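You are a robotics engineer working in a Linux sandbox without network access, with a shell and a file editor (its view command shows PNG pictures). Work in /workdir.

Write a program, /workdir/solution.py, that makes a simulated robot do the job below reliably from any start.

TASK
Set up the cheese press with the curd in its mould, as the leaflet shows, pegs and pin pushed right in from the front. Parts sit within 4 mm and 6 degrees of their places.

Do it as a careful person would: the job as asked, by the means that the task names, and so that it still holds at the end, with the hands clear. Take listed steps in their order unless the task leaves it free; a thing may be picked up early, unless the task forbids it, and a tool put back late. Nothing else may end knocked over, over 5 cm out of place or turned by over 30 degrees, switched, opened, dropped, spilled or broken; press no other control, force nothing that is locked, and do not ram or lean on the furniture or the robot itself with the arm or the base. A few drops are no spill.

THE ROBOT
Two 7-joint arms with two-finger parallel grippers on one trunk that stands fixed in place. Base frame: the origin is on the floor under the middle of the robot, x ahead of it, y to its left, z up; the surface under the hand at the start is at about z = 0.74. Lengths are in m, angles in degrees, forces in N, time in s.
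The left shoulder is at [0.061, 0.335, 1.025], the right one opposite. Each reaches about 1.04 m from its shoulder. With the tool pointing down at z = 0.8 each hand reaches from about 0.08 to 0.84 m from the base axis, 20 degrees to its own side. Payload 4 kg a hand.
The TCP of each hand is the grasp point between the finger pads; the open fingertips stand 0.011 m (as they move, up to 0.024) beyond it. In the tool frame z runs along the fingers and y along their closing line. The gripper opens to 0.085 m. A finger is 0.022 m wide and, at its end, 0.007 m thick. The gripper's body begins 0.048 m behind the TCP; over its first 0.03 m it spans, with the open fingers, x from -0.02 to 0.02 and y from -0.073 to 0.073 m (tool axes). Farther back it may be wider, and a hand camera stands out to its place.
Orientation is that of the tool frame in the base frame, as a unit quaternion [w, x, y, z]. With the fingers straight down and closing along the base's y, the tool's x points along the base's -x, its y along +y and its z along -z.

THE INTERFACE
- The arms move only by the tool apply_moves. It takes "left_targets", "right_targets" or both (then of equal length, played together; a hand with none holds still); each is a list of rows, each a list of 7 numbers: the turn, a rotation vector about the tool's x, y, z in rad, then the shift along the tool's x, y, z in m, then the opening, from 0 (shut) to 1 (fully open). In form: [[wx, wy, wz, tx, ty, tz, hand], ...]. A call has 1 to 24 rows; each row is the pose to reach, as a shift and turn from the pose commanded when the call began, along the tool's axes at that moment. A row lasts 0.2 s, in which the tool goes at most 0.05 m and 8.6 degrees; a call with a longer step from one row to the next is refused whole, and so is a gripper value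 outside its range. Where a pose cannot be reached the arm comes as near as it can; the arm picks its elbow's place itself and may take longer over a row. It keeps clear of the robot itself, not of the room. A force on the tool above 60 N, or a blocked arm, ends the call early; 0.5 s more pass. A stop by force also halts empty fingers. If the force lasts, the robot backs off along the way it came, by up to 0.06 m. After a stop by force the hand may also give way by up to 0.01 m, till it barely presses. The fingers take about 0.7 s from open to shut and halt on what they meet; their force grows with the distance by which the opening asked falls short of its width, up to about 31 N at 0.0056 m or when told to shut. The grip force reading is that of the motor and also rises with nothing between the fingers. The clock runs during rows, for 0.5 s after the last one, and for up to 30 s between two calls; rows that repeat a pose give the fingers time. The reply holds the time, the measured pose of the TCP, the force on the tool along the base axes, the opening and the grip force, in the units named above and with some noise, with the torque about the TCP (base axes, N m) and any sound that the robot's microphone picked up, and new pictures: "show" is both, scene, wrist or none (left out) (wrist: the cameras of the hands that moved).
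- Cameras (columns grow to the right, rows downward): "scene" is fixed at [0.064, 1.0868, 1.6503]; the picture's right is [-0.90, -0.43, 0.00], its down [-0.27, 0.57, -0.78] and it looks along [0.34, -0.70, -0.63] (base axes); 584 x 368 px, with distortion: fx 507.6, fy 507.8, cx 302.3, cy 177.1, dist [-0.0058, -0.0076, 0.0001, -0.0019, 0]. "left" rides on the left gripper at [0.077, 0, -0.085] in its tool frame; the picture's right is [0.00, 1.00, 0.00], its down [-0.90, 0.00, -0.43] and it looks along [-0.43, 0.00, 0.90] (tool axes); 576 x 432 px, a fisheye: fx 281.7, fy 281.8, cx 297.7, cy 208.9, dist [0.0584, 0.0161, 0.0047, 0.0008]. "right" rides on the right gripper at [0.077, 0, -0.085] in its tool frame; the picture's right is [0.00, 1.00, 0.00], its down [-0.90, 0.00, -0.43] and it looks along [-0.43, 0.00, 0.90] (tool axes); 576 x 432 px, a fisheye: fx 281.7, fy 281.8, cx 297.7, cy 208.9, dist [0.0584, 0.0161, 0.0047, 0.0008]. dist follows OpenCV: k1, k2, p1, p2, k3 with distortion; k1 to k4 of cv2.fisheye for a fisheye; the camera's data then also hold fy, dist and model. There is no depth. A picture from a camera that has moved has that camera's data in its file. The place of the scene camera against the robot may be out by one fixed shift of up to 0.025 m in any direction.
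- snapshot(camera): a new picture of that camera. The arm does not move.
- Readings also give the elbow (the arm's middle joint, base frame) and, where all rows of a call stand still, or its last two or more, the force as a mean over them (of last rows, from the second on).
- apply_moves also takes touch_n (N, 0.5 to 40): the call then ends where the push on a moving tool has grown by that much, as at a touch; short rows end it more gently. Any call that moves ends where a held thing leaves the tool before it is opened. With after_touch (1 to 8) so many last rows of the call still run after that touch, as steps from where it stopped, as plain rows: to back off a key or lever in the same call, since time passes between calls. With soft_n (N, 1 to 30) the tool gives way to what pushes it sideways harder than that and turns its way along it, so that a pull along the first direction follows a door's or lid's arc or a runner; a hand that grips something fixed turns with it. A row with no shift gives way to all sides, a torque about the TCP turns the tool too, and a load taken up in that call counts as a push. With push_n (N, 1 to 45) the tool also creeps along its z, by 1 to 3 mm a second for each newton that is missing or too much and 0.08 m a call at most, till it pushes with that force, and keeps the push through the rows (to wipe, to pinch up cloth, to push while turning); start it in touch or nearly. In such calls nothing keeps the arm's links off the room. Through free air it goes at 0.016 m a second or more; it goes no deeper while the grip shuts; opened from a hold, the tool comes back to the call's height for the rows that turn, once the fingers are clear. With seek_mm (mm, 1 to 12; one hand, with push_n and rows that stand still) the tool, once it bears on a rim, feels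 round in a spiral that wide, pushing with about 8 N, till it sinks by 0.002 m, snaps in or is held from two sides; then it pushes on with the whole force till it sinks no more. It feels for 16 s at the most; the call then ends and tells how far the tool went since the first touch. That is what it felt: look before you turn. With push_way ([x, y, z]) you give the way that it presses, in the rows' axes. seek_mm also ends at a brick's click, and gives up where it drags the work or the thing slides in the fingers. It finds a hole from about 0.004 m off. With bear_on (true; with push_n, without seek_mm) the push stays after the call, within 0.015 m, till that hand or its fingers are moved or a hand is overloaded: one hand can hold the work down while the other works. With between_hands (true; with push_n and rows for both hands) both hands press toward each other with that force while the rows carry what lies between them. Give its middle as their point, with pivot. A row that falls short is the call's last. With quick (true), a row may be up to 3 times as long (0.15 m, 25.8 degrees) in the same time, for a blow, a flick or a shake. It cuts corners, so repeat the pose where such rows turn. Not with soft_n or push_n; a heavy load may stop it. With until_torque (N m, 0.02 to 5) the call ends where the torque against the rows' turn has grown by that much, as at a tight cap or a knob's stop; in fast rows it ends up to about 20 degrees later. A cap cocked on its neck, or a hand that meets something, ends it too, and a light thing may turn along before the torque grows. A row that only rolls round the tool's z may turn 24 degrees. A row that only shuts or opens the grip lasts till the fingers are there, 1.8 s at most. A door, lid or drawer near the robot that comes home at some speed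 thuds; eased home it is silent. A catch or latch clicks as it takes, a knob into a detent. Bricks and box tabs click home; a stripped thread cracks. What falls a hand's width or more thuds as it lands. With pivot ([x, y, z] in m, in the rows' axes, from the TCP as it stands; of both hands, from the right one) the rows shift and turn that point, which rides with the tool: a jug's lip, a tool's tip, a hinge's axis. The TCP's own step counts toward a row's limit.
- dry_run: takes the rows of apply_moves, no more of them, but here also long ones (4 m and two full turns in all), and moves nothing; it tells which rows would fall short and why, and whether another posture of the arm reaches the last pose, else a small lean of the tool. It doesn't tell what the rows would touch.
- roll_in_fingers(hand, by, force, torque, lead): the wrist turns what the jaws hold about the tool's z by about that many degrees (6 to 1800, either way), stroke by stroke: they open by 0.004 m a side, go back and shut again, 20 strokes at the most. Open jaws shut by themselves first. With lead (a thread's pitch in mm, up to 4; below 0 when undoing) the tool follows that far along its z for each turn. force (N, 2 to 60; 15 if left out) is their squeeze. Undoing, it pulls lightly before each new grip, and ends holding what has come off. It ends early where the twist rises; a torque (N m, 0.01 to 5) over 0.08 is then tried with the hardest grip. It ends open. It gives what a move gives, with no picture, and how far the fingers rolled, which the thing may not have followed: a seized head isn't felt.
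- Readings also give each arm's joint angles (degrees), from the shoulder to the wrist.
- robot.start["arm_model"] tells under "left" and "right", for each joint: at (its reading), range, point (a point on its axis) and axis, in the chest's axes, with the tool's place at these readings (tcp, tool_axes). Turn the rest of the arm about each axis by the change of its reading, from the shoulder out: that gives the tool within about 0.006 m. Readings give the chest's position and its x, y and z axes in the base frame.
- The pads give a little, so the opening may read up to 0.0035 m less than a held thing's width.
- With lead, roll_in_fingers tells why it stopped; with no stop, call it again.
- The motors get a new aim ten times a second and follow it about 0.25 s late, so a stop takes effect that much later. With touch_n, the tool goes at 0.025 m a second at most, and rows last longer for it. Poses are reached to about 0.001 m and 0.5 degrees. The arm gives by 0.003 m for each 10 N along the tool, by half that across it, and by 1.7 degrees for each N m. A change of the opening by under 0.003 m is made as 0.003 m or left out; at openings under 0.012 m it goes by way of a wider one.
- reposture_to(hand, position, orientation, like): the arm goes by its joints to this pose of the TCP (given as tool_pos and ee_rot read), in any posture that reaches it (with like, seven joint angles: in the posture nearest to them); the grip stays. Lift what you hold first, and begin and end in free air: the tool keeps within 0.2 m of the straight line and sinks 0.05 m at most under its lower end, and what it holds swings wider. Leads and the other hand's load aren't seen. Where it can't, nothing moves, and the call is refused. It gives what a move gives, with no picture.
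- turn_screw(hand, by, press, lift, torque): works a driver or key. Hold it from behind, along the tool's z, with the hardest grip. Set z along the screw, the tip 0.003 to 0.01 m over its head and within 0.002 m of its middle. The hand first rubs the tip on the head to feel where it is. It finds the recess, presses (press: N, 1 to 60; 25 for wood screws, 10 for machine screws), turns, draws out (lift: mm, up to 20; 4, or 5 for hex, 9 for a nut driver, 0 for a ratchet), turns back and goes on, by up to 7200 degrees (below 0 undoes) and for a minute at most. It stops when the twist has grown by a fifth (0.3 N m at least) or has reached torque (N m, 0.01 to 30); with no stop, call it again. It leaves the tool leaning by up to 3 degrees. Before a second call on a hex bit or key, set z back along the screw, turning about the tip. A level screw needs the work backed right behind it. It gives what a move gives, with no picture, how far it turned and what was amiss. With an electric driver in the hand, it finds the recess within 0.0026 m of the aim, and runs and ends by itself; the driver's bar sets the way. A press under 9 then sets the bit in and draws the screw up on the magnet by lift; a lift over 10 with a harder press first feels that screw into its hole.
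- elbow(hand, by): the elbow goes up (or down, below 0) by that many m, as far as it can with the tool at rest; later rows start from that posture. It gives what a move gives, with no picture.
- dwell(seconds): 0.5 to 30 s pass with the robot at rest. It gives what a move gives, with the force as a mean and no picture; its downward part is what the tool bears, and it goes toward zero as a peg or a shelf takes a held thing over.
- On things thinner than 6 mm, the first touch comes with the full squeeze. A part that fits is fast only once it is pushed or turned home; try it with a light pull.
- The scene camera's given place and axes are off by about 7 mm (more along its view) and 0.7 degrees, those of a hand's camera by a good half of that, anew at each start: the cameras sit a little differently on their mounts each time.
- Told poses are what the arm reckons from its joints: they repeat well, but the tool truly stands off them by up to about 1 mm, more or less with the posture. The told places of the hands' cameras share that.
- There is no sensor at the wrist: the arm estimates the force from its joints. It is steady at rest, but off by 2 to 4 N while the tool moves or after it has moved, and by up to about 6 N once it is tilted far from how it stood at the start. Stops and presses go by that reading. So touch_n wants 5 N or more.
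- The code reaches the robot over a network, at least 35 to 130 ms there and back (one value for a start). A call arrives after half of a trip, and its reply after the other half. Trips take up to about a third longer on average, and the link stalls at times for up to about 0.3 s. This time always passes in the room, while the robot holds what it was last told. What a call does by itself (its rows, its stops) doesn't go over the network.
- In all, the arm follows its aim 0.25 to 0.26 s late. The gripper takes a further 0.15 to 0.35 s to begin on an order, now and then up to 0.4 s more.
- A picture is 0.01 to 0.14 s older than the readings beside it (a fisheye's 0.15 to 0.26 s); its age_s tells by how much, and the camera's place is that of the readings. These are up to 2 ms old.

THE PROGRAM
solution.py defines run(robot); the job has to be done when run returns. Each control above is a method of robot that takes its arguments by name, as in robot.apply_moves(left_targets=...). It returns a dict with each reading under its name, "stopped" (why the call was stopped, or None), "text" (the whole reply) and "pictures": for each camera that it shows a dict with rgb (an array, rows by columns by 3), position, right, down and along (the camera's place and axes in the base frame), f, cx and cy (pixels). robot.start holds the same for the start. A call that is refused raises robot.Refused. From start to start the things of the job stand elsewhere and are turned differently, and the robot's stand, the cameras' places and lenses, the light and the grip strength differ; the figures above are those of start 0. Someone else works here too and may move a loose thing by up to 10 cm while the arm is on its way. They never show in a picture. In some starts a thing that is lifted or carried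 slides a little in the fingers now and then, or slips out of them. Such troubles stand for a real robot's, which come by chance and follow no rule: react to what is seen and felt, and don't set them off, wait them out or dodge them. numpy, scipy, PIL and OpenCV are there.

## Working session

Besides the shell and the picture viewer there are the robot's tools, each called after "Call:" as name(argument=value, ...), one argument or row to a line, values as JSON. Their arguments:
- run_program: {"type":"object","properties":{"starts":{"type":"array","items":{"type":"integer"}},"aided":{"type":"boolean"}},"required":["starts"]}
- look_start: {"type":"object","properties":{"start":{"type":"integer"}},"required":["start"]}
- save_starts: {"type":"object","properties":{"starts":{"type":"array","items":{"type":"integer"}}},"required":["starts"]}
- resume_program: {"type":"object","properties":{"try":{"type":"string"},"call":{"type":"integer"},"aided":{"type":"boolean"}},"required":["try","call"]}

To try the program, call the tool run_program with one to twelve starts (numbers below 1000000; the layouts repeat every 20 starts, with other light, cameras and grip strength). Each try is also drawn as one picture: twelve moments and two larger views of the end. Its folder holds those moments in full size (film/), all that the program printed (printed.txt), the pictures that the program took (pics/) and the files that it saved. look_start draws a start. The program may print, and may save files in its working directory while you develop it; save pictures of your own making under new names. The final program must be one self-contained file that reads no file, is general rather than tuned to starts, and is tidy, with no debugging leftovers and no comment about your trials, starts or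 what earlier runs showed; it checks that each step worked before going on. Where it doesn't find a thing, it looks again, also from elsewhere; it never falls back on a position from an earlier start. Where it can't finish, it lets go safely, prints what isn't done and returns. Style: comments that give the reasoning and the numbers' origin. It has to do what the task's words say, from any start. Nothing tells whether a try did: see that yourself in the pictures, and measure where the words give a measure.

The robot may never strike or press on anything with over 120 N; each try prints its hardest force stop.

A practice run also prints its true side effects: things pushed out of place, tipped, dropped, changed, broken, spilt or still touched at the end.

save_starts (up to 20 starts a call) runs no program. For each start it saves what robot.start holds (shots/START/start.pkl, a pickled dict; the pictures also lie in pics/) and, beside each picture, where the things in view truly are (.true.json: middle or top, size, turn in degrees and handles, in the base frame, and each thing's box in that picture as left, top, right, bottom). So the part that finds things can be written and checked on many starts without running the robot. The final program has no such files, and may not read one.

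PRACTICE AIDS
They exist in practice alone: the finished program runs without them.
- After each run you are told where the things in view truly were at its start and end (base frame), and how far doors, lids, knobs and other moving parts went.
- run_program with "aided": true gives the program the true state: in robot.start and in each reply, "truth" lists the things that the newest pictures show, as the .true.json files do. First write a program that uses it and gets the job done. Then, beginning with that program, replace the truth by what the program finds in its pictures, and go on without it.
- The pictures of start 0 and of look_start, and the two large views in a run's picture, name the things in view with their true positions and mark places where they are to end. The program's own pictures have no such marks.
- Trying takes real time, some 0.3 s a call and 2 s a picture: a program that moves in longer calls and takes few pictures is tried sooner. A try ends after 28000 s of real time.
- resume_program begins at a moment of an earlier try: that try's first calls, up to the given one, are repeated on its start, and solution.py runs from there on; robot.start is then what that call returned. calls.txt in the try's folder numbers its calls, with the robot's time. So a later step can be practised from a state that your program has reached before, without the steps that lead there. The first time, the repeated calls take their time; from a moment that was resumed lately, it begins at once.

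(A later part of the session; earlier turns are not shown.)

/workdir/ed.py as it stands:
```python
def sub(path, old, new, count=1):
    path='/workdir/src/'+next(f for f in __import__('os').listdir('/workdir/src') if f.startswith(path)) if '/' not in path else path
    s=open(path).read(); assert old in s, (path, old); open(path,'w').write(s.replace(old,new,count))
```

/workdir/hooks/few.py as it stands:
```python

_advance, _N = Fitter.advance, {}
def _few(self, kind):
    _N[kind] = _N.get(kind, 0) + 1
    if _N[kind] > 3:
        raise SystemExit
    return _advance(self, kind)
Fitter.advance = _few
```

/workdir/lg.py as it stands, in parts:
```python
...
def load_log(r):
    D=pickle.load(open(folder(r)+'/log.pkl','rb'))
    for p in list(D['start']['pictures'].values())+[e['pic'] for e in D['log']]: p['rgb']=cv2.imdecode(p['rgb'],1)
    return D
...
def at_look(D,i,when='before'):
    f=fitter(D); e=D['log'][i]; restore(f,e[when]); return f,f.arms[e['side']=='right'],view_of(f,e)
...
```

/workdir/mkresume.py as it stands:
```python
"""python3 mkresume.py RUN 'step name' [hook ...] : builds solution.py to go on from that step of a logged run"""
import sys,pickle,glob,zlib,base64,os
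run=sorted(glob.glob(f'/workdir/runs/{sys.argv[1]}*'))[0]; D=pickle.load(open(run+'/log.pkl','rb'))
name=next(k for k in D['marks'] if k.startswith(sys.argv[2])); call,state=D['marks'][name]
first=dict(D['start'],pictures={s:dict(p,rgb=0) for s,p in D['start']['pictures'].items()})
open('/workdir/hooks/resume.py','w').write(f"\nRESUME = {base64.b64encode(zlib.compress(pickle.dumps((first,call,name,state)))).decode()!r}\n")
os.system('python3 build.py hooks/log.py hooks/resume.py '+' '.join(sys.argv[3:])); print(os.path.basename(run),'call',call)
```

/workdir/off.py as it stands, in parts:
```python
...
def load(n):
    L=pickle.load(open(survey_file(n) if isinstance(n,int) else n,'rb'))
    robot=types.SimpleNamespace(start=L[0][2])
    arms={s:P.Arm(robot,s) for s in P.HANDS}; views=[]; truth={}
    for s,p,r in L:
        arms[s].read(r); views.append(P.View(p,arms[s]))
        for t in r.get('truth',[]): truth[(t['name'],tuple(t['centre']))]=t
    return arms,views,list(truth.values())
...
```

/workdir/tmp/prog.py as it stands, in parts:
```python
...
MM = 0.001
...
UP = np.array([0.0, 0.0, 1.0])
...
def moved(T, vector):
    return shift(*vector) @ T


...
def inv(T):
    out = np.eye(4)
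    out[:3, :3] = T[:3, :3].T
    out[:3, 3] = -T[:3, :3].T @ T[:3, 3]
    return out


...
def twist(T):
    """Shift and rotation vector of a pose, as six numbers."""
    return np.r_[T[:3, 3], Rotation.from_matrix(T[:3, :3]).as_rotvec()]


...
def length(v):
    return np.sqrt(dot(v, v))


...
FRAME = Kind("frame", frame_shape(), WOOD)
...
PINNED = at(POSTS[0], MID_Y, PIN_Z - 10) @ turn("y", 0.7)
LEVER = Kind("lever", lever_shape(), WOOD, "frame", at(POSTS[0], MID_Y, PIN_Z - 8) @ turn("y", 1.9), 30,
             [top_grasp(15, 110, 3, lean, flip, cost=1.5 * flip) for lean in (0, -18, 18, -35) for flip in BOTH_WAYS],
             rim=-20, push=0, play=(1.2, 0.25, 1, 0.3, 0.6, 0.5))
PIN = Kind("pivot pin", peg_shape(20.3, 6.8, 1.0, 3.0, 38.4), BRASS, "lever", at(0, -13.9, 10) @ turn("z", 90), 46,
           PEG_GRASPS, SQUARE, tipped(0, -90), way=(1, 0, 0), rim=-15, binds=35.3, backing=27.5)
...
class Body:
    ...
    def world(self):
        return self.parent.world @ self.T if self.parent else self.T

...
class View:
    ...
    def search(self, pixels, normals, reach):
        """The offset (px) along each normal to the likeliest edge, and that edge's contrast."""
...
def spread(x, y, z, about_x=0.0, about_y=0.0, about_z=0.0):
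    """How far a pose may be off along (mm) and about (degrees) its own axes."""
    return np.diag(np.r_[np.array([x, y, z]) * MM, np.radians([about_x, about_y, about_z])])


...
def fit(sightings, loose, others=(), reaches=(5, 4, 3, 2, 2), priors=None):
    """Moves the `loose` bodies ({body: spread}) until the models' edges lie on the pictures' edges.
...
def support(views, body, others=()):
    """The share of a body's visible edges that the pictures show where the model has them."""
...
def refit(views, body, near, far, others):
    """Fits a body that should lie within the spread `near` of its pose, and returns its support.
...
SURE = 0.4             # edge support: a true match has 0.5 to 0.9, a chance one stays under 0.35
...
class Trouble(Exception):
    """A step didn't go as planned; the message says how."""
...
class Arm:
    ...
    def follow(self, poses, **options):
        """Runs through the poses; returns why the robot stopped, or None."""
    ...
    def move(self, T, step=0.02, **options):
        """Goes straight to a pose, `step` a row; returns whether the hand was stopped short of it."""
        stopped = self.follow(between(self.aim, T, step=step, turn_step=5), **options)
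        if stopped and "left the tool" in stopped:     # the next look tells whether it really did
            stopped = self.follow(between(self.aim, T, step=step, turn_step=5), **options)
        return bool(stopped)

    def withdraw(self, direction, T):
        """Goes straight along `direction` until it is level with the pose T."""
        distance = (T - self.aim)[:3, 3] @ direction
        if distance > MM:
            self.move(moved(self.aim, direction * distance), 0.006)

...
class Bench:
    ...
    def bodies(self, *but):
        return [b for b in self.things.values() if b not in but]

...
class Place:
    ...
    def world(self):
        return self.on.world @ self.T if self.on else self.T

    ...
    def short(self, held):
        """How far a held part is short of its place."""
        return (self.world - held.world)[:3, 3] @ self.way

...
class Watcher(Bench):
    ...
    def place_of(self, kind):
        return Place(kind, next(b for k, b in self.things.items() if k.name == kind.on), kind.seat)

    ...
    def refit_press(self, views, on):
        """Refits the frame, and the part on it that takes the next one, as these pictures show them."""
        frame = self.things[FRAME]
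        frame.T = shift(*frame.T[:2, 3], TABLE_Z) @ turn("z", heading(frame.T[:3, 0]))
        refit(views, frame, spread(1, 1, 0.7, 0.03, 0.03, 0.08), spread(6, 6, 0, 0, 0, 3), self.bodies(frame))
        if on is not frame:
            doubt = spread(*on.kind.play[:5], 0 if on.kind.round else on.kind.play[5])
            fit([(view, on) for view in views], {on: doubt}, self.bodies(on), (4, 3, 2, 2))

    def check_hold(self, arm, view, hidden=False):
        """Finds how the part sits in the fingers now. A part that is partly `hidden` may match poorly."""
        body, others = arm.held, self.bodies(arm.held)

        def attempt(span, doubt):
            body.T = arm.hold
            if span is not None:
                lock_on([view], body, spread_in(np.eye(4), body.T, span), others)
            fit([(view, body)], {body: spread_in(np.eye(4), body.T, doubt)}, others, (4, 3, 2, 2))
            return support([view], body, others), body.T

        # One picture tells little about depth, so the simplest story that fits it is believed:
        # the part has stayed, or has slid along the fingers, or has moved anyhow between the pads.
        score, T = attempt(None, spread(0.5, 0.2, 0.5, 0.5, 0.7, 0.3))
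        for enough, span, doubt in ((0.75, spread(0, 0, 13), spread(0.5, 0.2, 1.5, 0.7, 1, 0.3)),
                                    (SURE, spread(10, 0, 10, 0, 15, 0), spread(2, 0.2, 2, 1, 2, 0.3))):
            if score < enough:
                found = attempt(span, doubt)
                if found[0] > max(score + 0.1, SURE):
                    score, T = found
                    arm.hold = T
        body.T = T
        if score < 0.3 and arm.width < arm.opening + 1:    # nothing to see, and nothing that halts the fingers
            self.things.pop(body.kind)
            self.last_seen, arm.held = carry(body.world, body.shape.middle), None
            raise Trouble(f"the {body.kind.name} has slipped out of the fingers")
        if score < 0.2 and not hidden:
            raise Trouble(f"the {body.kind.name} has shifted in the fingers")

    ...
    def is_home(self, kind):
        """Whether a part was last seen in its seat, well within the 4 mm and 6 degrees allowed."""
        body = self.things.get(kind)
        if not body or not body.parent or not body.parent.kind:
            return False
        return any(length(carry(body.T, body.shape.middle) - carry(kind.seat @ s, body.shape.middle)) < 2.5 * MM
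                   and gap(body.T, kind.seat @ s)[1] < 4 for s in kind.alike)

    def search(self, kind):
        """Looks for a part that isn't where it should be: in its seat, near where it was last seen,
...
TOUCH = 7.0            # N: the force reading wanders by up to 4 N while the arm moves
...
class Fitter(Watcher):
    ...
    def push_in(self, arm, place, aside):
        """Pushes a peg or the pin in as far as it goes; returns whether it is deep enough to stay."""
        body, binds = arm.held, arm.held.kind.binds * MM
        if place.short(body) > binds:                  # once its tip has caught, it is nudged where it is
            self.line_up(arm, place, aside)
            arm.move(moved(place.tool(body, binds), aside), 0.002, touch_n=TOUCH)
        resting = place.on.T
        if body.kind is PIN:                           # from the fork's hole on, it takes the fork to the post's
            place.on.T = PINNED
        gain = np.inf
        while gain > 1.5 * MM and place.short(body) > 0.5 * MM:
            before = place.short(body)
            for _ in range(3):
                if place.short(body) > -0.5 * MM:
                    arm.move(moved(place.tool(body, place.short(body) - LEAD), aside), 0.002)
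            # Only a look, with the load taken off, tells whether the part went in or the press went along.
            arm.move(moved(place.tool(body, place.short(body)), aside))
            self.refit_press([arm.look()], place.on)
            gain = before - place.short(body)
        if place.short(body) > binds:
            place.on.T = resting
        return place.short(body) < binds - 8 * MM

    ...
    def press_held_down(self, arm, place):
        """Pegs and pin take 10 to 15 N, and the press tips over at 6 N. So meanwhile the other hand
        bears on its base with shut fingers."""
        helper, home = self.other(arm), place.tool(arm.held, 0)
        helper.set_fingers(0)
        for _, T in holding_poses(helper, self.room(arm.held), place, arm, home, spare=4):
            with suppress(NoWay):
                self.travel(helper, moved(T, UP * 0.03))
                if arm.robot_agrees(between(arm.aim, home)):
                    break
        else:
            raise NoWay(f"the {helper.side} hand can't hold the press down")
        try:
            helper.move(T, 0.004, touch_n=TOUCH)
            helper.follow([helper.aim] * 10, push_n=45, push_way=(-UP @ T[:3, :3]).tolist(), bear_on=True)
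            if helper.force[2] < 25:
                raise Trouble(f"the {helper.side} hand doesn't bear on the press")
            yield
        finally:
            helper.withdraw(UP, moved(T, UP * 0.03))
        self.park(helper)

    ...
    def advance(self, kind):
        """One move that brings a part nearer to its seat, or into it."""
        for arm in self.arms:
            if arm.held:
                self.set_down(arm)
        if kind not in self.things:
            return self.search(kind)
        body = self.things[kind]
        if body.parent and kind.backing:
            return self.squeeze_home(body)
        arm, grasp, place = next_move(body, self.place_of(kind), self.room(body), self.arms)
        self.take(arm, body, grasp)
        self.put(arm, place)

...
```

View /workdir/tmp/a.png

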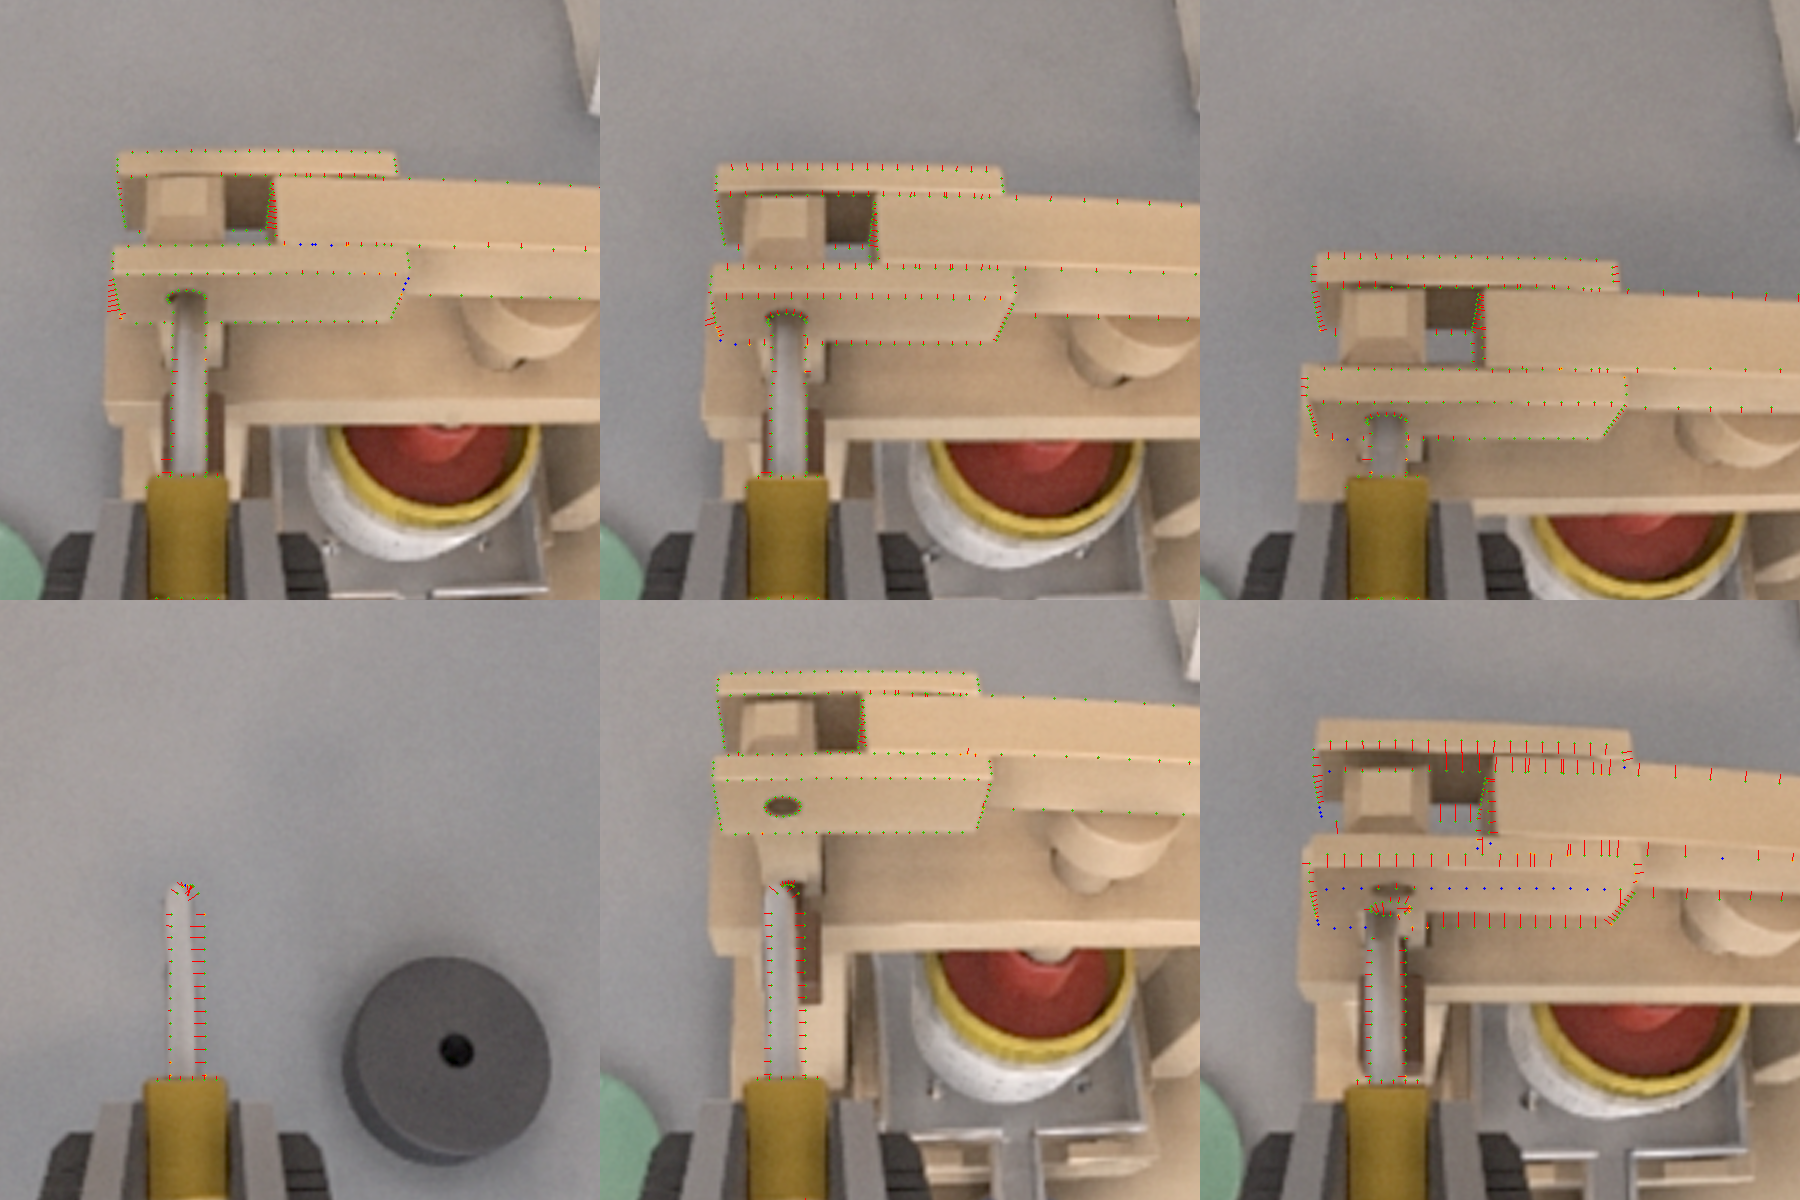

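```bash
cd /workdir && export OMP_NUM_THREADS=1 OPENBLAS_NUM_THREADS=1 PYTHONPATH=$PYTHONPATH:/workdir:/workdir/tmp; cat > tmp/e5.py <<'EOF'
from ed import sub
sub('h','''        score, T = attempt(None, spread(0.5, 0.2, 0.5, 0.5, 0.7, 0.3))
        for enough, span, doubt in ((0.75, spread(0, 0, 13), spread(0.5, 0.2, 1.5, 0.7, 1, 0.3)),
                                    (SURE, spread(10, 0, 10, 0, 15, 0), spread(2, 0.2, 2, 1, 2, 0.3))):
            if score < enough:
                found = attempt(span, doubt)
                if found[0] > max(score + 0.1, SURE):
''','''        score, T = attempt(None, spread(0.5, 0.2, 0.5, 1, 0.7, 1))
        for enough, gain, span, doubt in ((0.75, 0.1, spread(0, 0, 13), spread(0.5, 0.2, 1.5, 1, 0.7, 1)),
                                          (0.25, 0.25, spread(10, 0, 10, 0, 15, 0), spread(2, 0.2, 2, 1, 2, 1))):
            if score < enough:
                found = attempt(span, doubt)
                if found[0] > max(score + gain, SURE if hidden else 0.3):
''')
sub('h','''            fit([(view, on) for view in views], {on: doubt}, self.bodies(on), (4, 3, 2, 2))
''','''            # Until it is pinned, the lever is nearly balanced and easily pushed out of place.
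            refit(views, on, doubt, spread(12, 1, 10, 0, 4, 1) if on.kind is LEVER else None, self.bodies(on))
''')
sub('h','''            gain = before - place.short(body)
''','''            gain = before - place.short(body)
            if length(inv(place.world)[1:3] @ body.world[:, 3]) > 3.5 * MM:
                raise Trouble(f"the {body.kind.name} has missed its hole")
''')
sub('h','''            helper.follow([helper.aim] * 10, push_n=45, push_way=(-UP @ T[:3, :3]).tolist(), bear_on=True)
            if helper.force[2] < 25:
                raise Trouble(f"the {helper.side} hand doesn't bear on the press")
            yield
        finally:
            helper.withdraw(UP, moved(T, UP * 0.03))
''','''            # As the arm gives, it shoves the press sideways by some 12 N. That is turned into 4 N against the push.
            for shove in (0, 0.3 * MM, 0.3 * MM):
                aim = moved(helper.aim, shove * (helper.force - idle - 4 * place.way) * (1, 1, 0))
                helper.follow([aim] * 8, push_n=45, push_way=(-UP @ T[:3, :3]).tolist(), bear_on=True)
            if helper.force[2] < 25:
                raise Trouble(f"the {helper.side} hand doesn't bear on the press")
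            yield
        finally:
            helper.move(moved(helper.aim, UP * 0.055), 0.006)      # 25 mm of this only take the load off
            helper.aim = helper.hand.T
''')
sub('h','''        try:
            helper.move(T, 0.004, touch_n=TOUCH)
''','''        idle = helper.force
        try:
            helper.move(T, 0.004, touch_n=TOUCH)
''')
sub('h','''        if kind not in self.things:
            return self.search(kind)
''','''        if kind not in self.things:
            return self.search(kind)
        if kind is PIN and not self.things[PIN].parent and not self.is_home(LEVER):
            return self.advance(LEVER)
''')
EOF
python3 tmp/e5.py; cat > tmp/t12.py <<'EOF'
from lg import *
np.set_printoptions(precision=1)
six=lambda T:(twist(T)*[1e3,1e3,1e3,57.3,57.3,57.3])
for r,I in (('039',(5,6,7)),('040',(43,44,45,47,50))):
    D=load_log(r)
    for i in I:
        f,a,v=at_look(D,i,'before'); L=f.things[LEVER]; L.T=PINNED
        if r=='040': a.held.T=D['log'][41]['before']['arms']['left']['hold']; f.things[FRAME].T=D['log'][i]['after']['things']['frame'][0]
        t0=time.time(); f.refit_press([v],L); P=f.place_of(PIN)
        print(r,i,six(inv(PINNED)@L.T),'%.2f'%support([v],L,f.bodies(L)),inv(P.world)[1:3]@a.held.world[:,3]*1e3,round(time.time()-t0,1))
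EOF
python3 tmp/t12.py
```

```text
039 5 [-0.1 -0.   0.4  0.1  0.1 -0.1] 0.77 [-0.3 -0.2] 0.2
039 6 [-0.1  0.2  1.2 -0.   0.3 -0.1] 0.86 [-0.6 -2.2] 0.2
039 7 [ 0.6  0.1  0.6 -0.   0.5 -1. ] 0.67 [-0.3 -1.7] 0.2
040 43 [ 0.3  1.   5.1 -0.   3.1 -0.1] 0.77 [  0.4 -12.6] 0.3
040 44 [ 0.7  0.6  5.5  0.   2.8 -0.2] 0.82 [ -0.3 -11.9] 0.2
040 45 [ 1.   1.2  8.5  0.   3.6 -0.7] 0.82 [ -0.3 -14.2] 0.2
040 47 [-0.4  0.1  0.5 -0.   0.  -0.1] 0.23 [-0.2 -5.8] 0.2
040 50 [ 2.4  1.  13.1  0.   3.5 -1. ] 0.59 [  1.9 -17.9] 0.2
```

```bash
cd /workdir && export OMP_NUM_THREADS=1 OPENBLAS_NUM_THREADS=1 PYTHONPATH=$PYTHONPATH:/workdir:/workdir/tmp; cat > tmp/e6.py <<'EOF'
from ed import sub
sub('h','''            if length(inv(place.world)[1:3] @ body.world[:, 3]) > 3.5 * MM:
''','''            if before > binds - 8 * MM and length(inv(place.world)[1:3] @ body.world[:, 3]) > 4 * MM:
''')
sub('h','''            self.refit_press([view], place.on)

''','''            self.refit_press([view], place.on)
            if place.kind is PIN and not self.is_home(LEVER):
                raise Trouble("the lever has left its place")

''')
sub('g','itertools.product((-72, -35, 0), (90','itertools.product((-40, -72, 0), (90')
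sub('g','((y + 72) / 45) ** 2','((y + 40) / 30) ** 2')
sub('g','''        # Far from the line of the push the press would swivel, and far from its front it would tip.
        # The arms are 0.1 m thick.
''','''        # Far from the line of the push the press would swivel. Held at y = -40 it stands a push
        # of 33 N and a pull of 19 N without tipping. The arms are 0.1 m thick.
''')
EOF
python3 tmp/e6.py; python3 mkresume.py 040 'pivot' hooks/few.py;  ONLY=1 python3 tmp/t8.py 1 2 9 10 13 16 | sed 's/>SQ[^ ]*:[0-9.]*//g'
```

```text
solution.py 2009 lines
040_start1 call 360
 1 peg l2:0.7+0.7>H11[ 90 -40]0:2.3[6s] peg l1:0.3+1.4>H10[143 -40]20:1.6[6s] pin l4:2.2+2.0>H9[ 45 -54]35:3.2[11s]
 2 peg l2:0.4+0.6>H11[ 90 -40]0:2.3[7s] peg l4:1.2+0.2>H6[142 -36]20:1.5[6s] pin r1:3.3+2.3R>H11[ 52 -52]35:4.3[12s]
 9 peg l1:0.8+1.2>H11[ 52 -52]35:2.9[4s] peg l1:0.3+1.3>H5[-140  -54]35:2.8[8s] pin l1:3.0+2.2R>H11[ 52 -52]35:2.9[14s]
10 peg l2:0.4+2.8R>H10[ 97 -36]20:3.1 peg l2:0.3+0.4>H6[142 -36]20:1.8 pin l2:1.0+4.7R>H5[ 97 -68]20:6.1[12s]
13 peg r0:0.8+4.3>H11[ 90 -40]0:2.3 peg r0:1.1+2.1>H10[142 -36]20:1.9 pin r0:0.6+4.1R>H9[ 45 -48]20:2.3[4s]
16 peg l1:1.0+1.3>H9[  0 -86]35:3.8[7s] peg l0:1.2+3.1R>H4[-140  -48]20:2.1[7s] pin r11:0.1+0.1>l0:0.4+2.2R>H9[ 38 -52]35:3.1[39s]
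```

Call:
resume_program(
  try="040_start1",
  call=360,
)

```text
start 1: the program ran to its end; ended at 959 s after 170 calls; force stops 0; side effects: none; picture: runs/041_start1/film.png
truly, at the start (base frame, m): cheese press frame middle [0.536, 0.017, 0.858], turned -89.0 degrees; whey cup middle [0.631, 0.275, 0.755], turned -14.0 degrees; drip pan middle [0.502, 0.503, 0.748], turned -127.0 degrees; cheese mould middle [0.669, 0.383, 0.765], turned -143.0 degrees; mould liner middle [0.398, 0.309, 0.769], turned -48.0 degrees; curd round middle [0.72, 0.147, 0.757], turned 126.0 degrees; mould follower middle [0.604, -0.247, 0.757], turned -95.0 degrees; guide bar middle [0.445, -0.276, 0.748], turned 92.0 degrees; locking peg middle [0.519, -0.213, 0.747], turned -103.0 degrees; locking peg middle [0.523, -0.31, 0.747], turned -102.0 degrees; plunger middle [0.665, -0.349, 0.781], turned -56.0 degrees; press lever middle [0.335, -0.252, 0.772], turned -93.0 degrees; pivot pin middle [0.543, -0.347, 0.747], turned -89.0 degrees; large press weight middle [0.554, -0.409, 0.748], turned 25.0 degrees; small press weight middle [0.699, -0.216, 0.747], turned -124.0 degrees; curd saucer middle [0.52, 0.255, 0.744], turned -90.0 degrees
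truly, at the end (base frame, m): cheese press frame middle [0.537, 0.017, 0.858], turned -89.0 degrees; whey cup middle [0.476, 0.071, 0.775], turned -88.0 degrees; drip pan middle [0.554, 0.073, 0.802], turned -89.0 degrees; cheese mould middle [0.569, 0.074, 0.823], turned -98.0 degrees; mould liner middle [0.57, 0.074, 0.831], turned -47.0 degrees; mould follower middle [0.57, 0.074, 0.857], turned -125.0 degrees; guide bar middle [0.569, 0.072, 0.908], turned 91.0 degrees; locking peg middle [0.561, -0.003, 0.92], turned -89.0 degrees; locking peg middle [0.559, 0.147, 0.92], turned -89.0 degrees; plunger middle [0.568, 0.072, 0.91], turned -151.0 degrees; press lever middle [0.569, 0.007, 0.981], turned -89.0 degrees; pivot pin middle [0.561, 0.147, 0.962], turned -89.0 degrees; large press weight middle [0.571, -0.123, 0.977], turned 86.0 degrees; small press weight middle [0.571, -0.123, 0.992], turned -123.0 degrees

[pivot pin c360 L0] l4 L2hold(0.2 0 0.1 0.1 0.1 -0.1)0.43 hold[ 46.  -53.8]37deg F[ 0.2 -2.8 45.7] push-NOT:29.5 frame(0 0 0 0 0 0) hold[ 46.  -54.1]37deg F[ 0.2 -2.8 45.7] push-NOT:28.0 frame(0 0.3 0 0 0 0) hold[ 45.8 -53.8]37deg F[ 0.2 -2.8 45.7] push-NOT:27.5 frame(0.2 -0.3 0 0 0 0) hold[ 45.8 -53.7]37deg F[ 0.2 -2.8 45.7] push:26.3 frame(0 -0.1 0.3 0 0 0) seen(-30.2 -0.6 -5.2 0 -4.9 1.4)0.70/0.56 seen(-29.2 -0.6 -6.8 0 -5.6 1.7)0.71/0.56 seen(-15.8 -0.8 -3.7 0 -2.5 -4.6)0.63/0.53 seen(-15.9 0.2 -2.6 0 -2.8 -3.7)0.56/0.68 seen(-0.1 -4.0 -3.9 0 -0.6 -1.2)0.58/0.52 seen(0 0 -0.4 0 -0.2 -0.2)0.46/0.64 
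[large weight c481 L25] r0 in:0.9 seen(-0.1 -0.5 -0.7 0 0.3 0)0.74/0.60 
[small weight c506 L32] r0 in:0.9 seen(-0.8 0.1 -0.3 0 -0.3 0)0.67/0.69 The press is set up.

[end call 530 927s]
```

```bash
cd /workdir; export OMP_NUM_THREADS=1 OPENBLAS_NUM_THREADS=1 PYTHONPATH=$PYTHONPATH:/workdir:/workdir/tmp; awk '$1>=376 && $1<=425' runs/041_start1/trace.txt | sed "s/_afollow<//; s/{'push_n.*True}/PUSH/" | cut -c1-170; python3 lg.py 041 | head -2;  python3 lg.py 041 4 5 6 8 10 11 -s 2.2 -c 165,60,435,270
```

```text
376 t=675 l look<_look<look 3 [0. 0. 0.] {'show': 'wrist'} pos [466.9 143.3 984.3] F [-1.9, 0.1, -0.2] w 14.0 g 19.6  
377 t=677 r set_fingers<press_held_down<__enter__ 2 [0. 0. 0.]  pos [ 360.5 -520.8 1120.2] F [-0.7, -0.9, 1.3] w 0.0 g 19.9  
379 t=684 r travel<press_held_down<__enter__ 22 [  84.8 -338.1  209. ]  pos [ 444.5 -181.9  910.7] F [-0.2, -1.7, 0.8] w 0.0 g 20.7  
380 t=687 r travel<press_held_down<__enter__ 11 [126.4  83.4 102.6]  pos [482.9 -30.4 816.6] F [-0.1, -1.4, -0.8] w 0.0 g 20.1  
382 t=689 r move<press_held_down<__enter__ 8 [17.2  0.  24.6] {'touch_n': 7.0} pos [483.5 -30.7 786.6] F [0.5, -0.2, -1.5] w 0.0 g 20.2  
383 t=691 r press_held_down<__enter__<put 8 [0. 0. 0.] PUSH pos [483.2 -30.6 785.5] F [-8.5, -6.8, 44.6] w 0.0 g 15.2  
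384 t=694 r press_held_down<__enter__<put 8 [ 3.1 -1.6 -2.2] PUSH pos [483.  -30.7 785.5] F [-0.9, -3.3, 43.9] w 0.0 g 14.7  
385 t=696 r press_held_down<__enter__<put 8 [ 1.2 -0.6 -0.8] PUSH pos [483.  -30.7 785.5] F [0.2, -2.8, 45.7] w 0.0 g 15.1  
386 t=697 l move<line_up<push_in 1 [ 8.1 -1.3  9. ]  pos [479.  145.2 984.4] F [-1.5, -0.7, -1.4] w 14.0 g 19.2  
387 t=698 l look<_look<look 3 [0. 0. 0.] {'show': 'wrist'} pos [478.8 145.1 984.3] F [-1.5, -0.7, -1.4] w 14.0 g 19.5  
388 t=699 l move<line_up<push_in 1 [-0.3  0.2  0.5]  pos [478.8 145.  984.3] F [-1.5, -0.7, -1.4] w 14.0 g 19.7  
389 t=700 l move<push_in<_dpush 6 [ 7.6 -0.1  7.6] {'touch_n': 7.0} pos [489.4 144.9 983.8] F [-1.1, -0.9, -0.7] w 14.0 g 19.8  
390 t=702 l move<push_in<_dpush 5 [ 5.5 -0.5  8.3]  pos [493.5 144.9 981.2] F [-14.7, -1.2, 0.6] w 14.0 g 19.1  
391 t=703 l move<push_in<_dpush 3 [ 2.8 -0.   2.8]  pos [494.2 144.9 980.1] F [-20.2, -0.2, 0.7] w 14.0 g 19.0  
392 t=704 l move<push_in<_dpush 1 [ 0.4 -0.   0.4]  pos [494.4 145.  980. ] F [-20.7, -0.2, 0.5] w 14.0 g 19.3  
393 t=705 l move<push_in<_dpush 1 [-6.9  0.1 -6.9]  pos [494.2 145.3 980.2] F [-2.6, -0.8, -4.1] w 14.0 g 19.3  
394 t=706 l look<_look<push_in 3 [0. 0. 0.] {'show': 'wrist'} pos [494.  145.3 980.5] F [-3.2, -0.6, -4.1] w 14.0 g 19.2  
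395 t=708 l move<push_in<_dpush 6 [ 9.6 -0.   4.6]  pos [495.1 144.8 982.9] F [-21.0, 1.1, -1.6] w 14.0 g 19.3  
396 t=708 l move<push_in<_dpush 1 [ 0.5 -0.   0.5]  pos [495.6 144.5 983.4] F [-21.5, 1.3, -1.0] w 14.0 g 19.4  
397 t=709 l move<push_in<_dpush 1 [ 0.4 -0.   0.4]  pos [495.6 144.2 983.8] F [-21.5, 1.5, -0.7] w 14.0 g 19.9  
398 t=710 l move<push_in<_dpush 1 [-7.1  0.1 -7.1]  pos [495.7 145.1 985.1] F [-1.0, -0.9, -2.6] w 14.0 g 19.3  
399 t=711 l look<_look<push_in 3 [0. 0. 0.] {'show': 'wrist'} pos [495.2 145.2 985.3] F [-1.1, -0.5, -1.1] w 14.0 g 19.8  
400 t=713 l move<push_in<_dpush 6 [ 5.6 -0.3  8.6]  pos [496.7 144.8 982.5] F [-18.5, 0.5, 1.3] w 14.0 g 19.4  
401 t=714 l move<push_in<_dpush 1 [ 0.8 -0.   0.8]  pos [497.  144.8 982.3] F [-20.4, 1.3, 1.1] w 14.0 g 19.1  
402 t=714 l move<push_in<_dpush 1 [ 0.2 -0.   0.2]  pos [497.1 144.7 982.2] F [-20.2, 1.2, 1.1] w 14.0 g 19.7  
403 t=715 l move<push_in<_dpush 1 [-7.   0.1 -7. ]  pos [497.  145.3 982.2] F [-1.3, -1.4, -3.4] w 14.0 g 19.0  
404 t=716 l look<_look<push_in 3 [0. 0. 0.] {'show': 'wrist'} pos [497.2 145.4 982.4] F [-2.0, -1.3, -3.6] w 14.0 g 19.5  
405 t=718 l move<push_in<_dpush 5 [ 5.9 -0.1  8. ]  pos [497.5 144.9 981.6] F [-21.1, 1.1, 1.2] w 14.0 g 20.0  
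406 t=719 l move<push_in<_dpush 1 [ 0.1 -0.   0.1]  pos [497.7 144.9 981.4] F [-20.7, 1.0, 0.8] w 14.0 g 19.7  
407 t=720 l move<push_in<_dpush 1 [ 0.1 -0.   0.1]  pos [497.8 145.  981.3] F [-20.5, 0.9, 0.7] w 14.0 g 19.7  
408 t=720 l move<push_in<_dpush 1 [-7.   0.1 -7. ]  pos [497.5 145.4 981.4] F [0.0, -0.5, -4.1] w 14.0 g 19.9  
409 t=722 l look<_look<push_in 3 [0. 0. 0.] {'show': 'wrist'} pos [497.  145.4 981.4] F [-0.1, 0.1, -1.7] w 14.0 g 19.2  
410 t=723 l move<push_in<_dpush 6 [7.5 1.3 6.8]  pos [498.5 144.5 981.1] F [-20.9, 2.7, 1.5] w 14.0 g 19.3  
411 t=724 l move<push_in<_dpush 1 [ 0.8 -0.   0.8]  pos [498.7 144.3 980.9] F [-21.3, 2.5, 1.7] w 14.0 g 19.9  
412 t=725 l move<push_in<_dpush 1 [ 0.1 -0.   0.1]  pos [498.8 144.3 980.9] F [-21.1, 2.4, 1.6] w 14.0 g 19.6  
413 t=726 l move<push_in<_dpush 1 [-7.   0.1 -7. ]  pos [498.8 144.5 981. ] F [-2.8, 0.5, -3.2] w 14.0 g 19.9  
414 t=727 l look<_look<push_in 3 [0. 0. 0.] {'show': 'wrist'} pos [498.5 144.4 981.2] F [-1.1, 0.6, -3.4] w 14.0 g 19.9  
415 t=728 l set_fingers<put<advance 2 [0. 0. 0.]  pos [498.8 144.5 982.8] F [-1.1, -0.1, -0.8] w 23.2 g 0.1  
416 t=731 l move<withdraw<put 6 [-22.3  -0.  -22.3]  pos [467.6 143.4 981.9] F [-0.9, -0.8, -0.6] w 23.2 g 0.1  
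417 t=733 r move<press_held_down<__exit__ 10 [-31.6  -0.  -45.1]  pos [477.5 -32.7 817.7] F [1.2, -0.1, 1.9] w 0.0 g 19.4  
419 t=739 r travel<park<press_held_down 22 [ -48.5 -334.  -221.6]  pos [ 397.4 -368.  1027.4] F [0.1, -0.2, 0.9] w 0.0 g 19.8  
420 t=741 r travel<park<press_held_down 11 [-135.4   68.9  -99.7]  pos [ 361.  -519.3 1121.5] F [-0.5, -0.6, 0.5] w 0.0 g 20.0  
421 t=743 l look<_look<confirm 3 [0. 0. 0.] {'show': 'wrist'} pos [467.2 143.2 982.9] F [-1.5, -0.8, -0.7] w 23.2 g 0.0  
423 t=748 l travel<look_at<confirm 15 [139.  -14.5 -44.8]  pos [ 533.7  157.2 1112.3] F [0.3, 0.1, -0.6] w 23.2 g 0.0  
424 t=749 l look<_look<look_at 3 [0. 0. 0.] {'show': 'wrist'} pos [ 533.7  157.3 1112.4] F [0.3, 0.0, -0.7] w 23.2 g 0.1  

pivot pin: 0l@365:hover 1l@368:take 2l@372:take 3l@376:sight 4l@387:sight 5l@394:push_in 6l@399:push_in 7l@404:push_in 8l@409:push_in 9l@414:push_in 10l@421:confirm 11l@424:look_at 12l@427:look_at 13l@431:squeeze_home 14l@435:squeeze_home 15l@445:squeeze_home 16l@447:confirm 17l@451:look_at 18l@454:look_at 19l@458:squeeze_home 20l@462:squeeze_home 21l@472:squeeze_home 22l@474:confirm 23l@478:look_at 24l@481:look_at 
```

View /workdir/tmp/a.png

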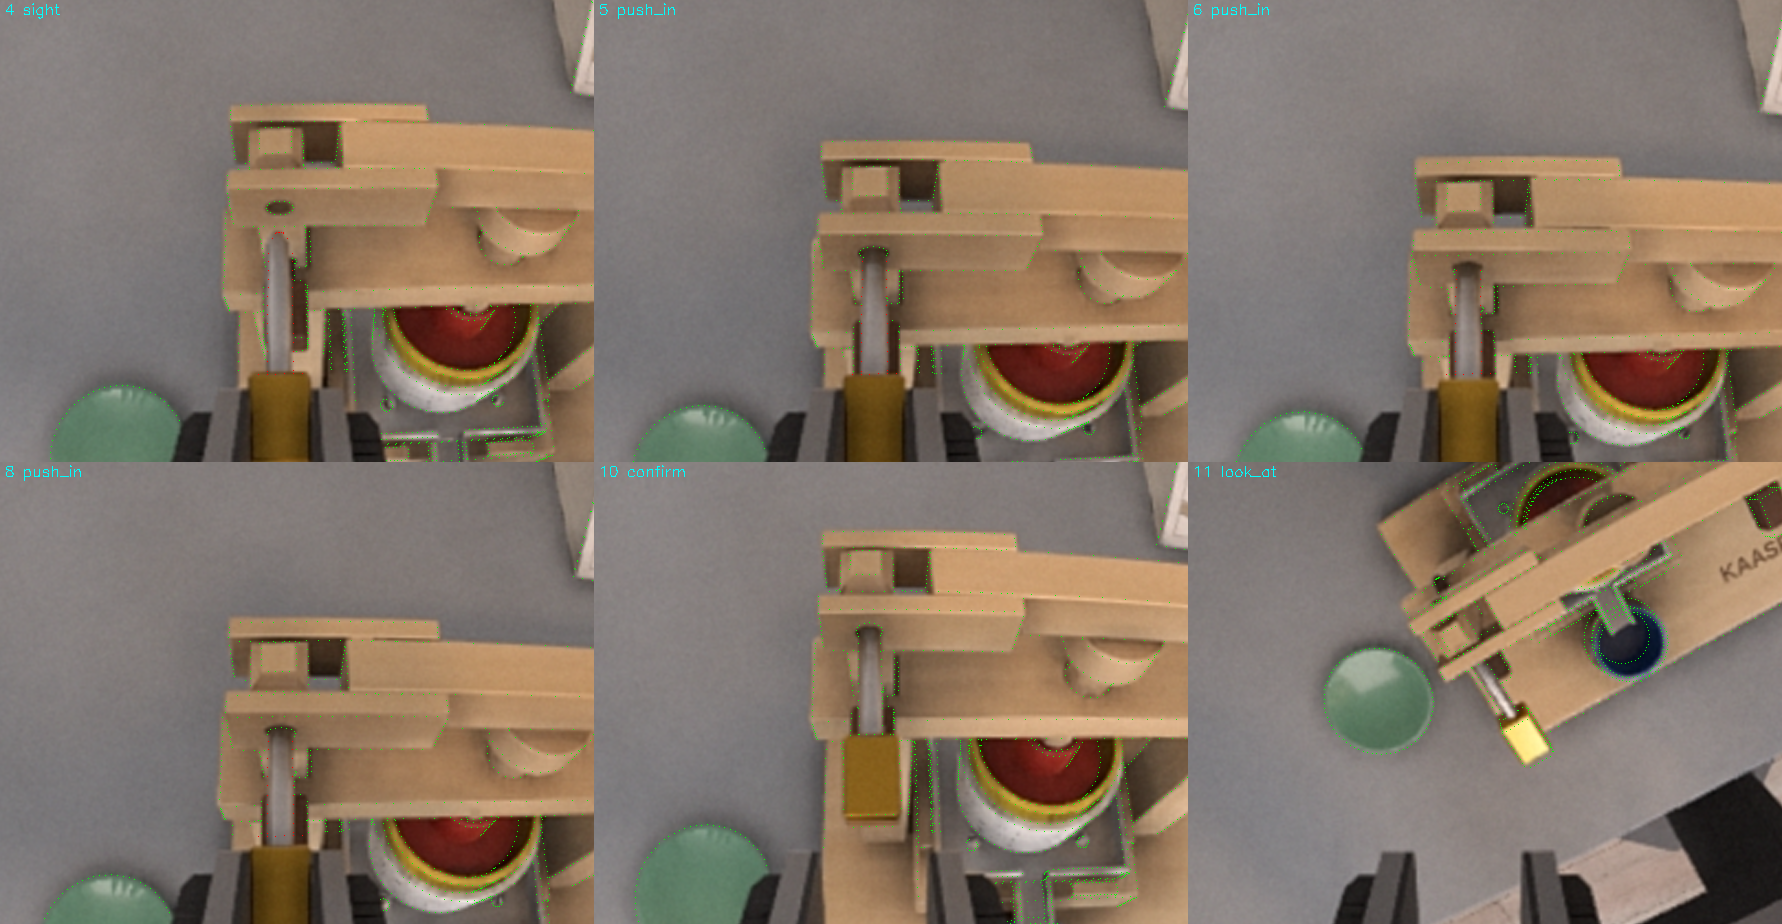

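```bash
cd /workdir
ls runs/041_start1 | head -20; ls shots/1; python3 -c "
import json,glob
f=sorted(glob.glob('shots/1/pics/*.true.json'))[0]; d=json.load(open(f)); d=d if isinstance(d,list) else d.get('things',d); print([t for t in d if 'pin' in t['name'] or 'lever' in t['name']])"; awk '$1>=388 && $1<=425' runs/039_start1/trace.txt | sed "s/_afollow<//; s/{'push_n.*True}/PUSH/" | cut -c1-150
```

```text
calls.txt
film
film.png
log.pkl
pics
printed.txt
solution.py
trace.txt
pics
start.pkl
[{'name': 'press lever', 'centre': [0.335, -0.252, 0.772], 'size': [0.305, 0.03, 0.064], 'yaw': -93.0, 'tilt': 0, 'foot_top_z': [0.74, 0.804], 'box': [3, 54, 166, 113]}, {'name': 'pivot pin', 'centre': [0.543, -0.347, 0.747], 'size': [0.014, 0.014, 0.059], 'yaw': -89.0, 'tilt': 90, 'foot_top_z': [0.74, 0.754], 'box': [61, 181, 75, 210]}]
388 t=702 l move<take<_dtake 1 [-0.5 -0.1 -0.3]  pos [ 505.4 -347.7  766.2] F [-1.1, -1.5, 0.5] w 29.7 g 0.1  
389 t=704 l set_fingers<grip<take 2 [0. 0. 0.]  pos [ 505.2 -347.8  766.7] F [-1.3, -1.2, 1.1] w 14.0 g 19.4  
390 t=706 l move<withdraw<take 8 [ 31.7   0.  -31.7]  pos [ 505.5 -347.7  811.8] F [-1.9, -1.0, -1.0] w 14.0 g 19.5  
391 t=707 l look<_look<take 3 [0. 0. 0.] {'show': 'wrist'} pos [ 505.6 -347.8  811.2] F [-1.9, -0.9, -0.9] w 14.0 g 18.9  
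393 t=713 l travel<bring<put 22 [ 124.3 -434.7 -158.5]  pos [ 470.7   86.5 1012. ] F [-1.7, -1.6, -1.1] w 14.0 g 18.8  
394 t=714 l travel<bring<put 4 [-23.3 -56.5  19.4]  pos [466.4 143.2 983.9] F [-0.2, -0.5, -0.1] w 14.0 g 19.2  
395 t=715 l look<_look<look 3 [0. 0. 0.] {'show': 'wrist'} pos [466.5 143.  984.3] F [-0.2, -0.5, -0.1] w 14.0 g 19.4  
396 t=717 r set_fingers<_creep<put 2 [0. 0. 0.]  pos [ 360.  -519.5 1121. ] F [0.4, -1.1, 0.2] w 0.0 g 20.0  
398 t=722 r travel<_creep<put 18 [ 111.9 -464.7  314.9]  pos [472.3 -54.5 805.6] F [0.3, -1.8, -0.1] w 0.0 g 19.8  
399 t=723 r move<_creep<put 6 [-0.  0. 20.] {'touch_n': 7} pos [471.6 -55.  785.2] F [-1.2, 0.2, -1.3] w 0.0 g 21.0  
400 t=726 r _creep<put<advance 10 [0. 0. 0.] PUSH pos [471.9 -55.  783.7] F [-8.8, -8.4, 40.9] w 0.0 g 15.0  
401 t=727 l move<_creep<put 1 [ 8.  -0.4  8.5]  pos [478.1 144.3 983.7] F [-0.2, -1.5, 0.7] w 14.0 g 19.5  
402 t=728 l look<_look<look 3 [0. 0. 0.] {'show': 'wrist'} pos [478.3 144.1 984. ] F [-0.1, -1.5, 0.7] w 14.0 g 19.2  
403 t=730 l step<_creep<put 2 [2.6 0.3 2.7]  pos [482.  143.9 983.9] F [0.1, -1.7, 0.4] w 14.0 g 19.5  
404 t=731 l step<_creep<put 2 [1.4 0.  1.4]  pos [484.  143.8 983.4] F [-0.8, -1.8, -0.1] w 14.0 g 19.1  
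405 t=732 l step<_creep<put 2 [1.4 0.  1.4]  pos [486.3 144.  983.9] F [-0.4, -2.1, -0.4] w 14.0 g 18.9  
406 t=732 l step<_creep<put 2 [1.4 0.  1.4]  pos [488.2 143.7 983.2] F [-0.4, -1.6, -0.1] w 14.0 g 18.6  
407 t=733 l step<_creep<put 2 [0.7 0.  0.7]  pos [489.1 143.9 983.8] F [-2.1, -1.8, 0.3] w 14.0 g 19.5  
408 t=734 l step<_creep<put 2 [-2.  -0.8  1.5]  pos [488.9 144.6 981.8] F [-2.0, -1.9, 1.6] w 14.0 g 19.6  
409 t=736 l look<_look<_creep 3 [0. 0. 0.] {'show': 'wrist'} pos [488.2 144.6 981.2] F [-1.2, -1.5, 0.8] w 14.0 g 18.8  
410 t=736 l step<_creep<put 2 [ 1.2 -0.2  0.8]  pos [489.2 144.2 982.1] F [-5.3, -1.0, 1.2] w 14.0 g 19.4  
411 t=738 l step<_creep<put 2 [1.4 0.  1.4]  pos [489.3 144.3 981.9] F [-9.0, -1.3, 2.0] w 14.0 g 19.2  
412 t=738 l step<_creep<put 2 [1.4 0.  1.4]  pos [489.3 144.1 980.9] F [-12.6, -0.5, 1.8] w 14.0 g 19.1  
413 t=739 l step<_creep<put 2 [1.4 0.  1.4]  pos [489.9 144.3 980.6] F [-14.3, -0.3, 1.0] w 14.0 g 19.0  
414 t=740 l step<_creep<put 2 [1.4 0.  1.4]  pos [492.  144.7 980.4] F [-14.6, -0.7, 1.2] w 14.0 g 19.5  
415 t=741 l step<_creep<put 2 [1.4 0.  1.4]  pos [494.1 144.3 980.8] F [-14.6, 0.7, 1.1] w 14.0 g 18.8  
416 t=742 l look<_look<_creep 3 [0. 0. 0.] {'show': 'wrist'} pos [494.1 144.3 980.7] F [-14.5, 0.6, 1.0] w 14.0 g 20.1  
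417 t=743 l step<_creep<put 2 [ 6.  -0.6  4.7]  pos [500.9 145.  980.1] F [-14.5, 0.1, 0.1] w 14.0 g 19.2  
418 t=745 l step<_creep<put 2 [1.4 0.  1.4]  pos [502.9 145.  980.5] F [-14.8, 0.5, -0.5] w 14.0 g 19.2  
419 t=746 l step<_creep<put 2 [1.4 0.  1.4]  pos [504.8 144.7 980.6] F [-14.4, 0.5, -0.3] w 14.0 g 19.1  
420 t=746 l step<_creep<put 2 [1.4 0.  1.4]  pos [506.2 145.  980.8] F [-15.8, 0.6, 0.5] w 14.0 g 19.5  
421 t=747 l step<_creep<put 2 [1.4 0.  1.4]  pos [508.7 144.8 980.4] F [-14.7, 0.3, 0.8] w 14.0 g 18.9  
422 t=748 l step<_creep<put 2 [1.4 0.  1.4]  pos [510.7 144.8 980.6] F [-14.8, 0.6, 0.8] w 14.0 g 19.3  
423 t=749 l step<_creep<put 2 [1.4 0.  1.4]  pos [512.9 145.  980.5] F [-14.9, 0.5, 0.7] w 14.0 g 19.9  
424 t=750 l look<_look<_creep 3 [0. 0. 0.] {'show': 'wrist'} pos [513.  145.1 980.5] F [-14.9, 0.5, 0.8] w 14.0 g 19.3  
425 t=751 l step<_creep<put 2 [ 2.6 -0.2  1.1]  pos [514.5 145.  980.8] F [-15.6, 0.7, -0.2] w 14.0 g 19.2  
```

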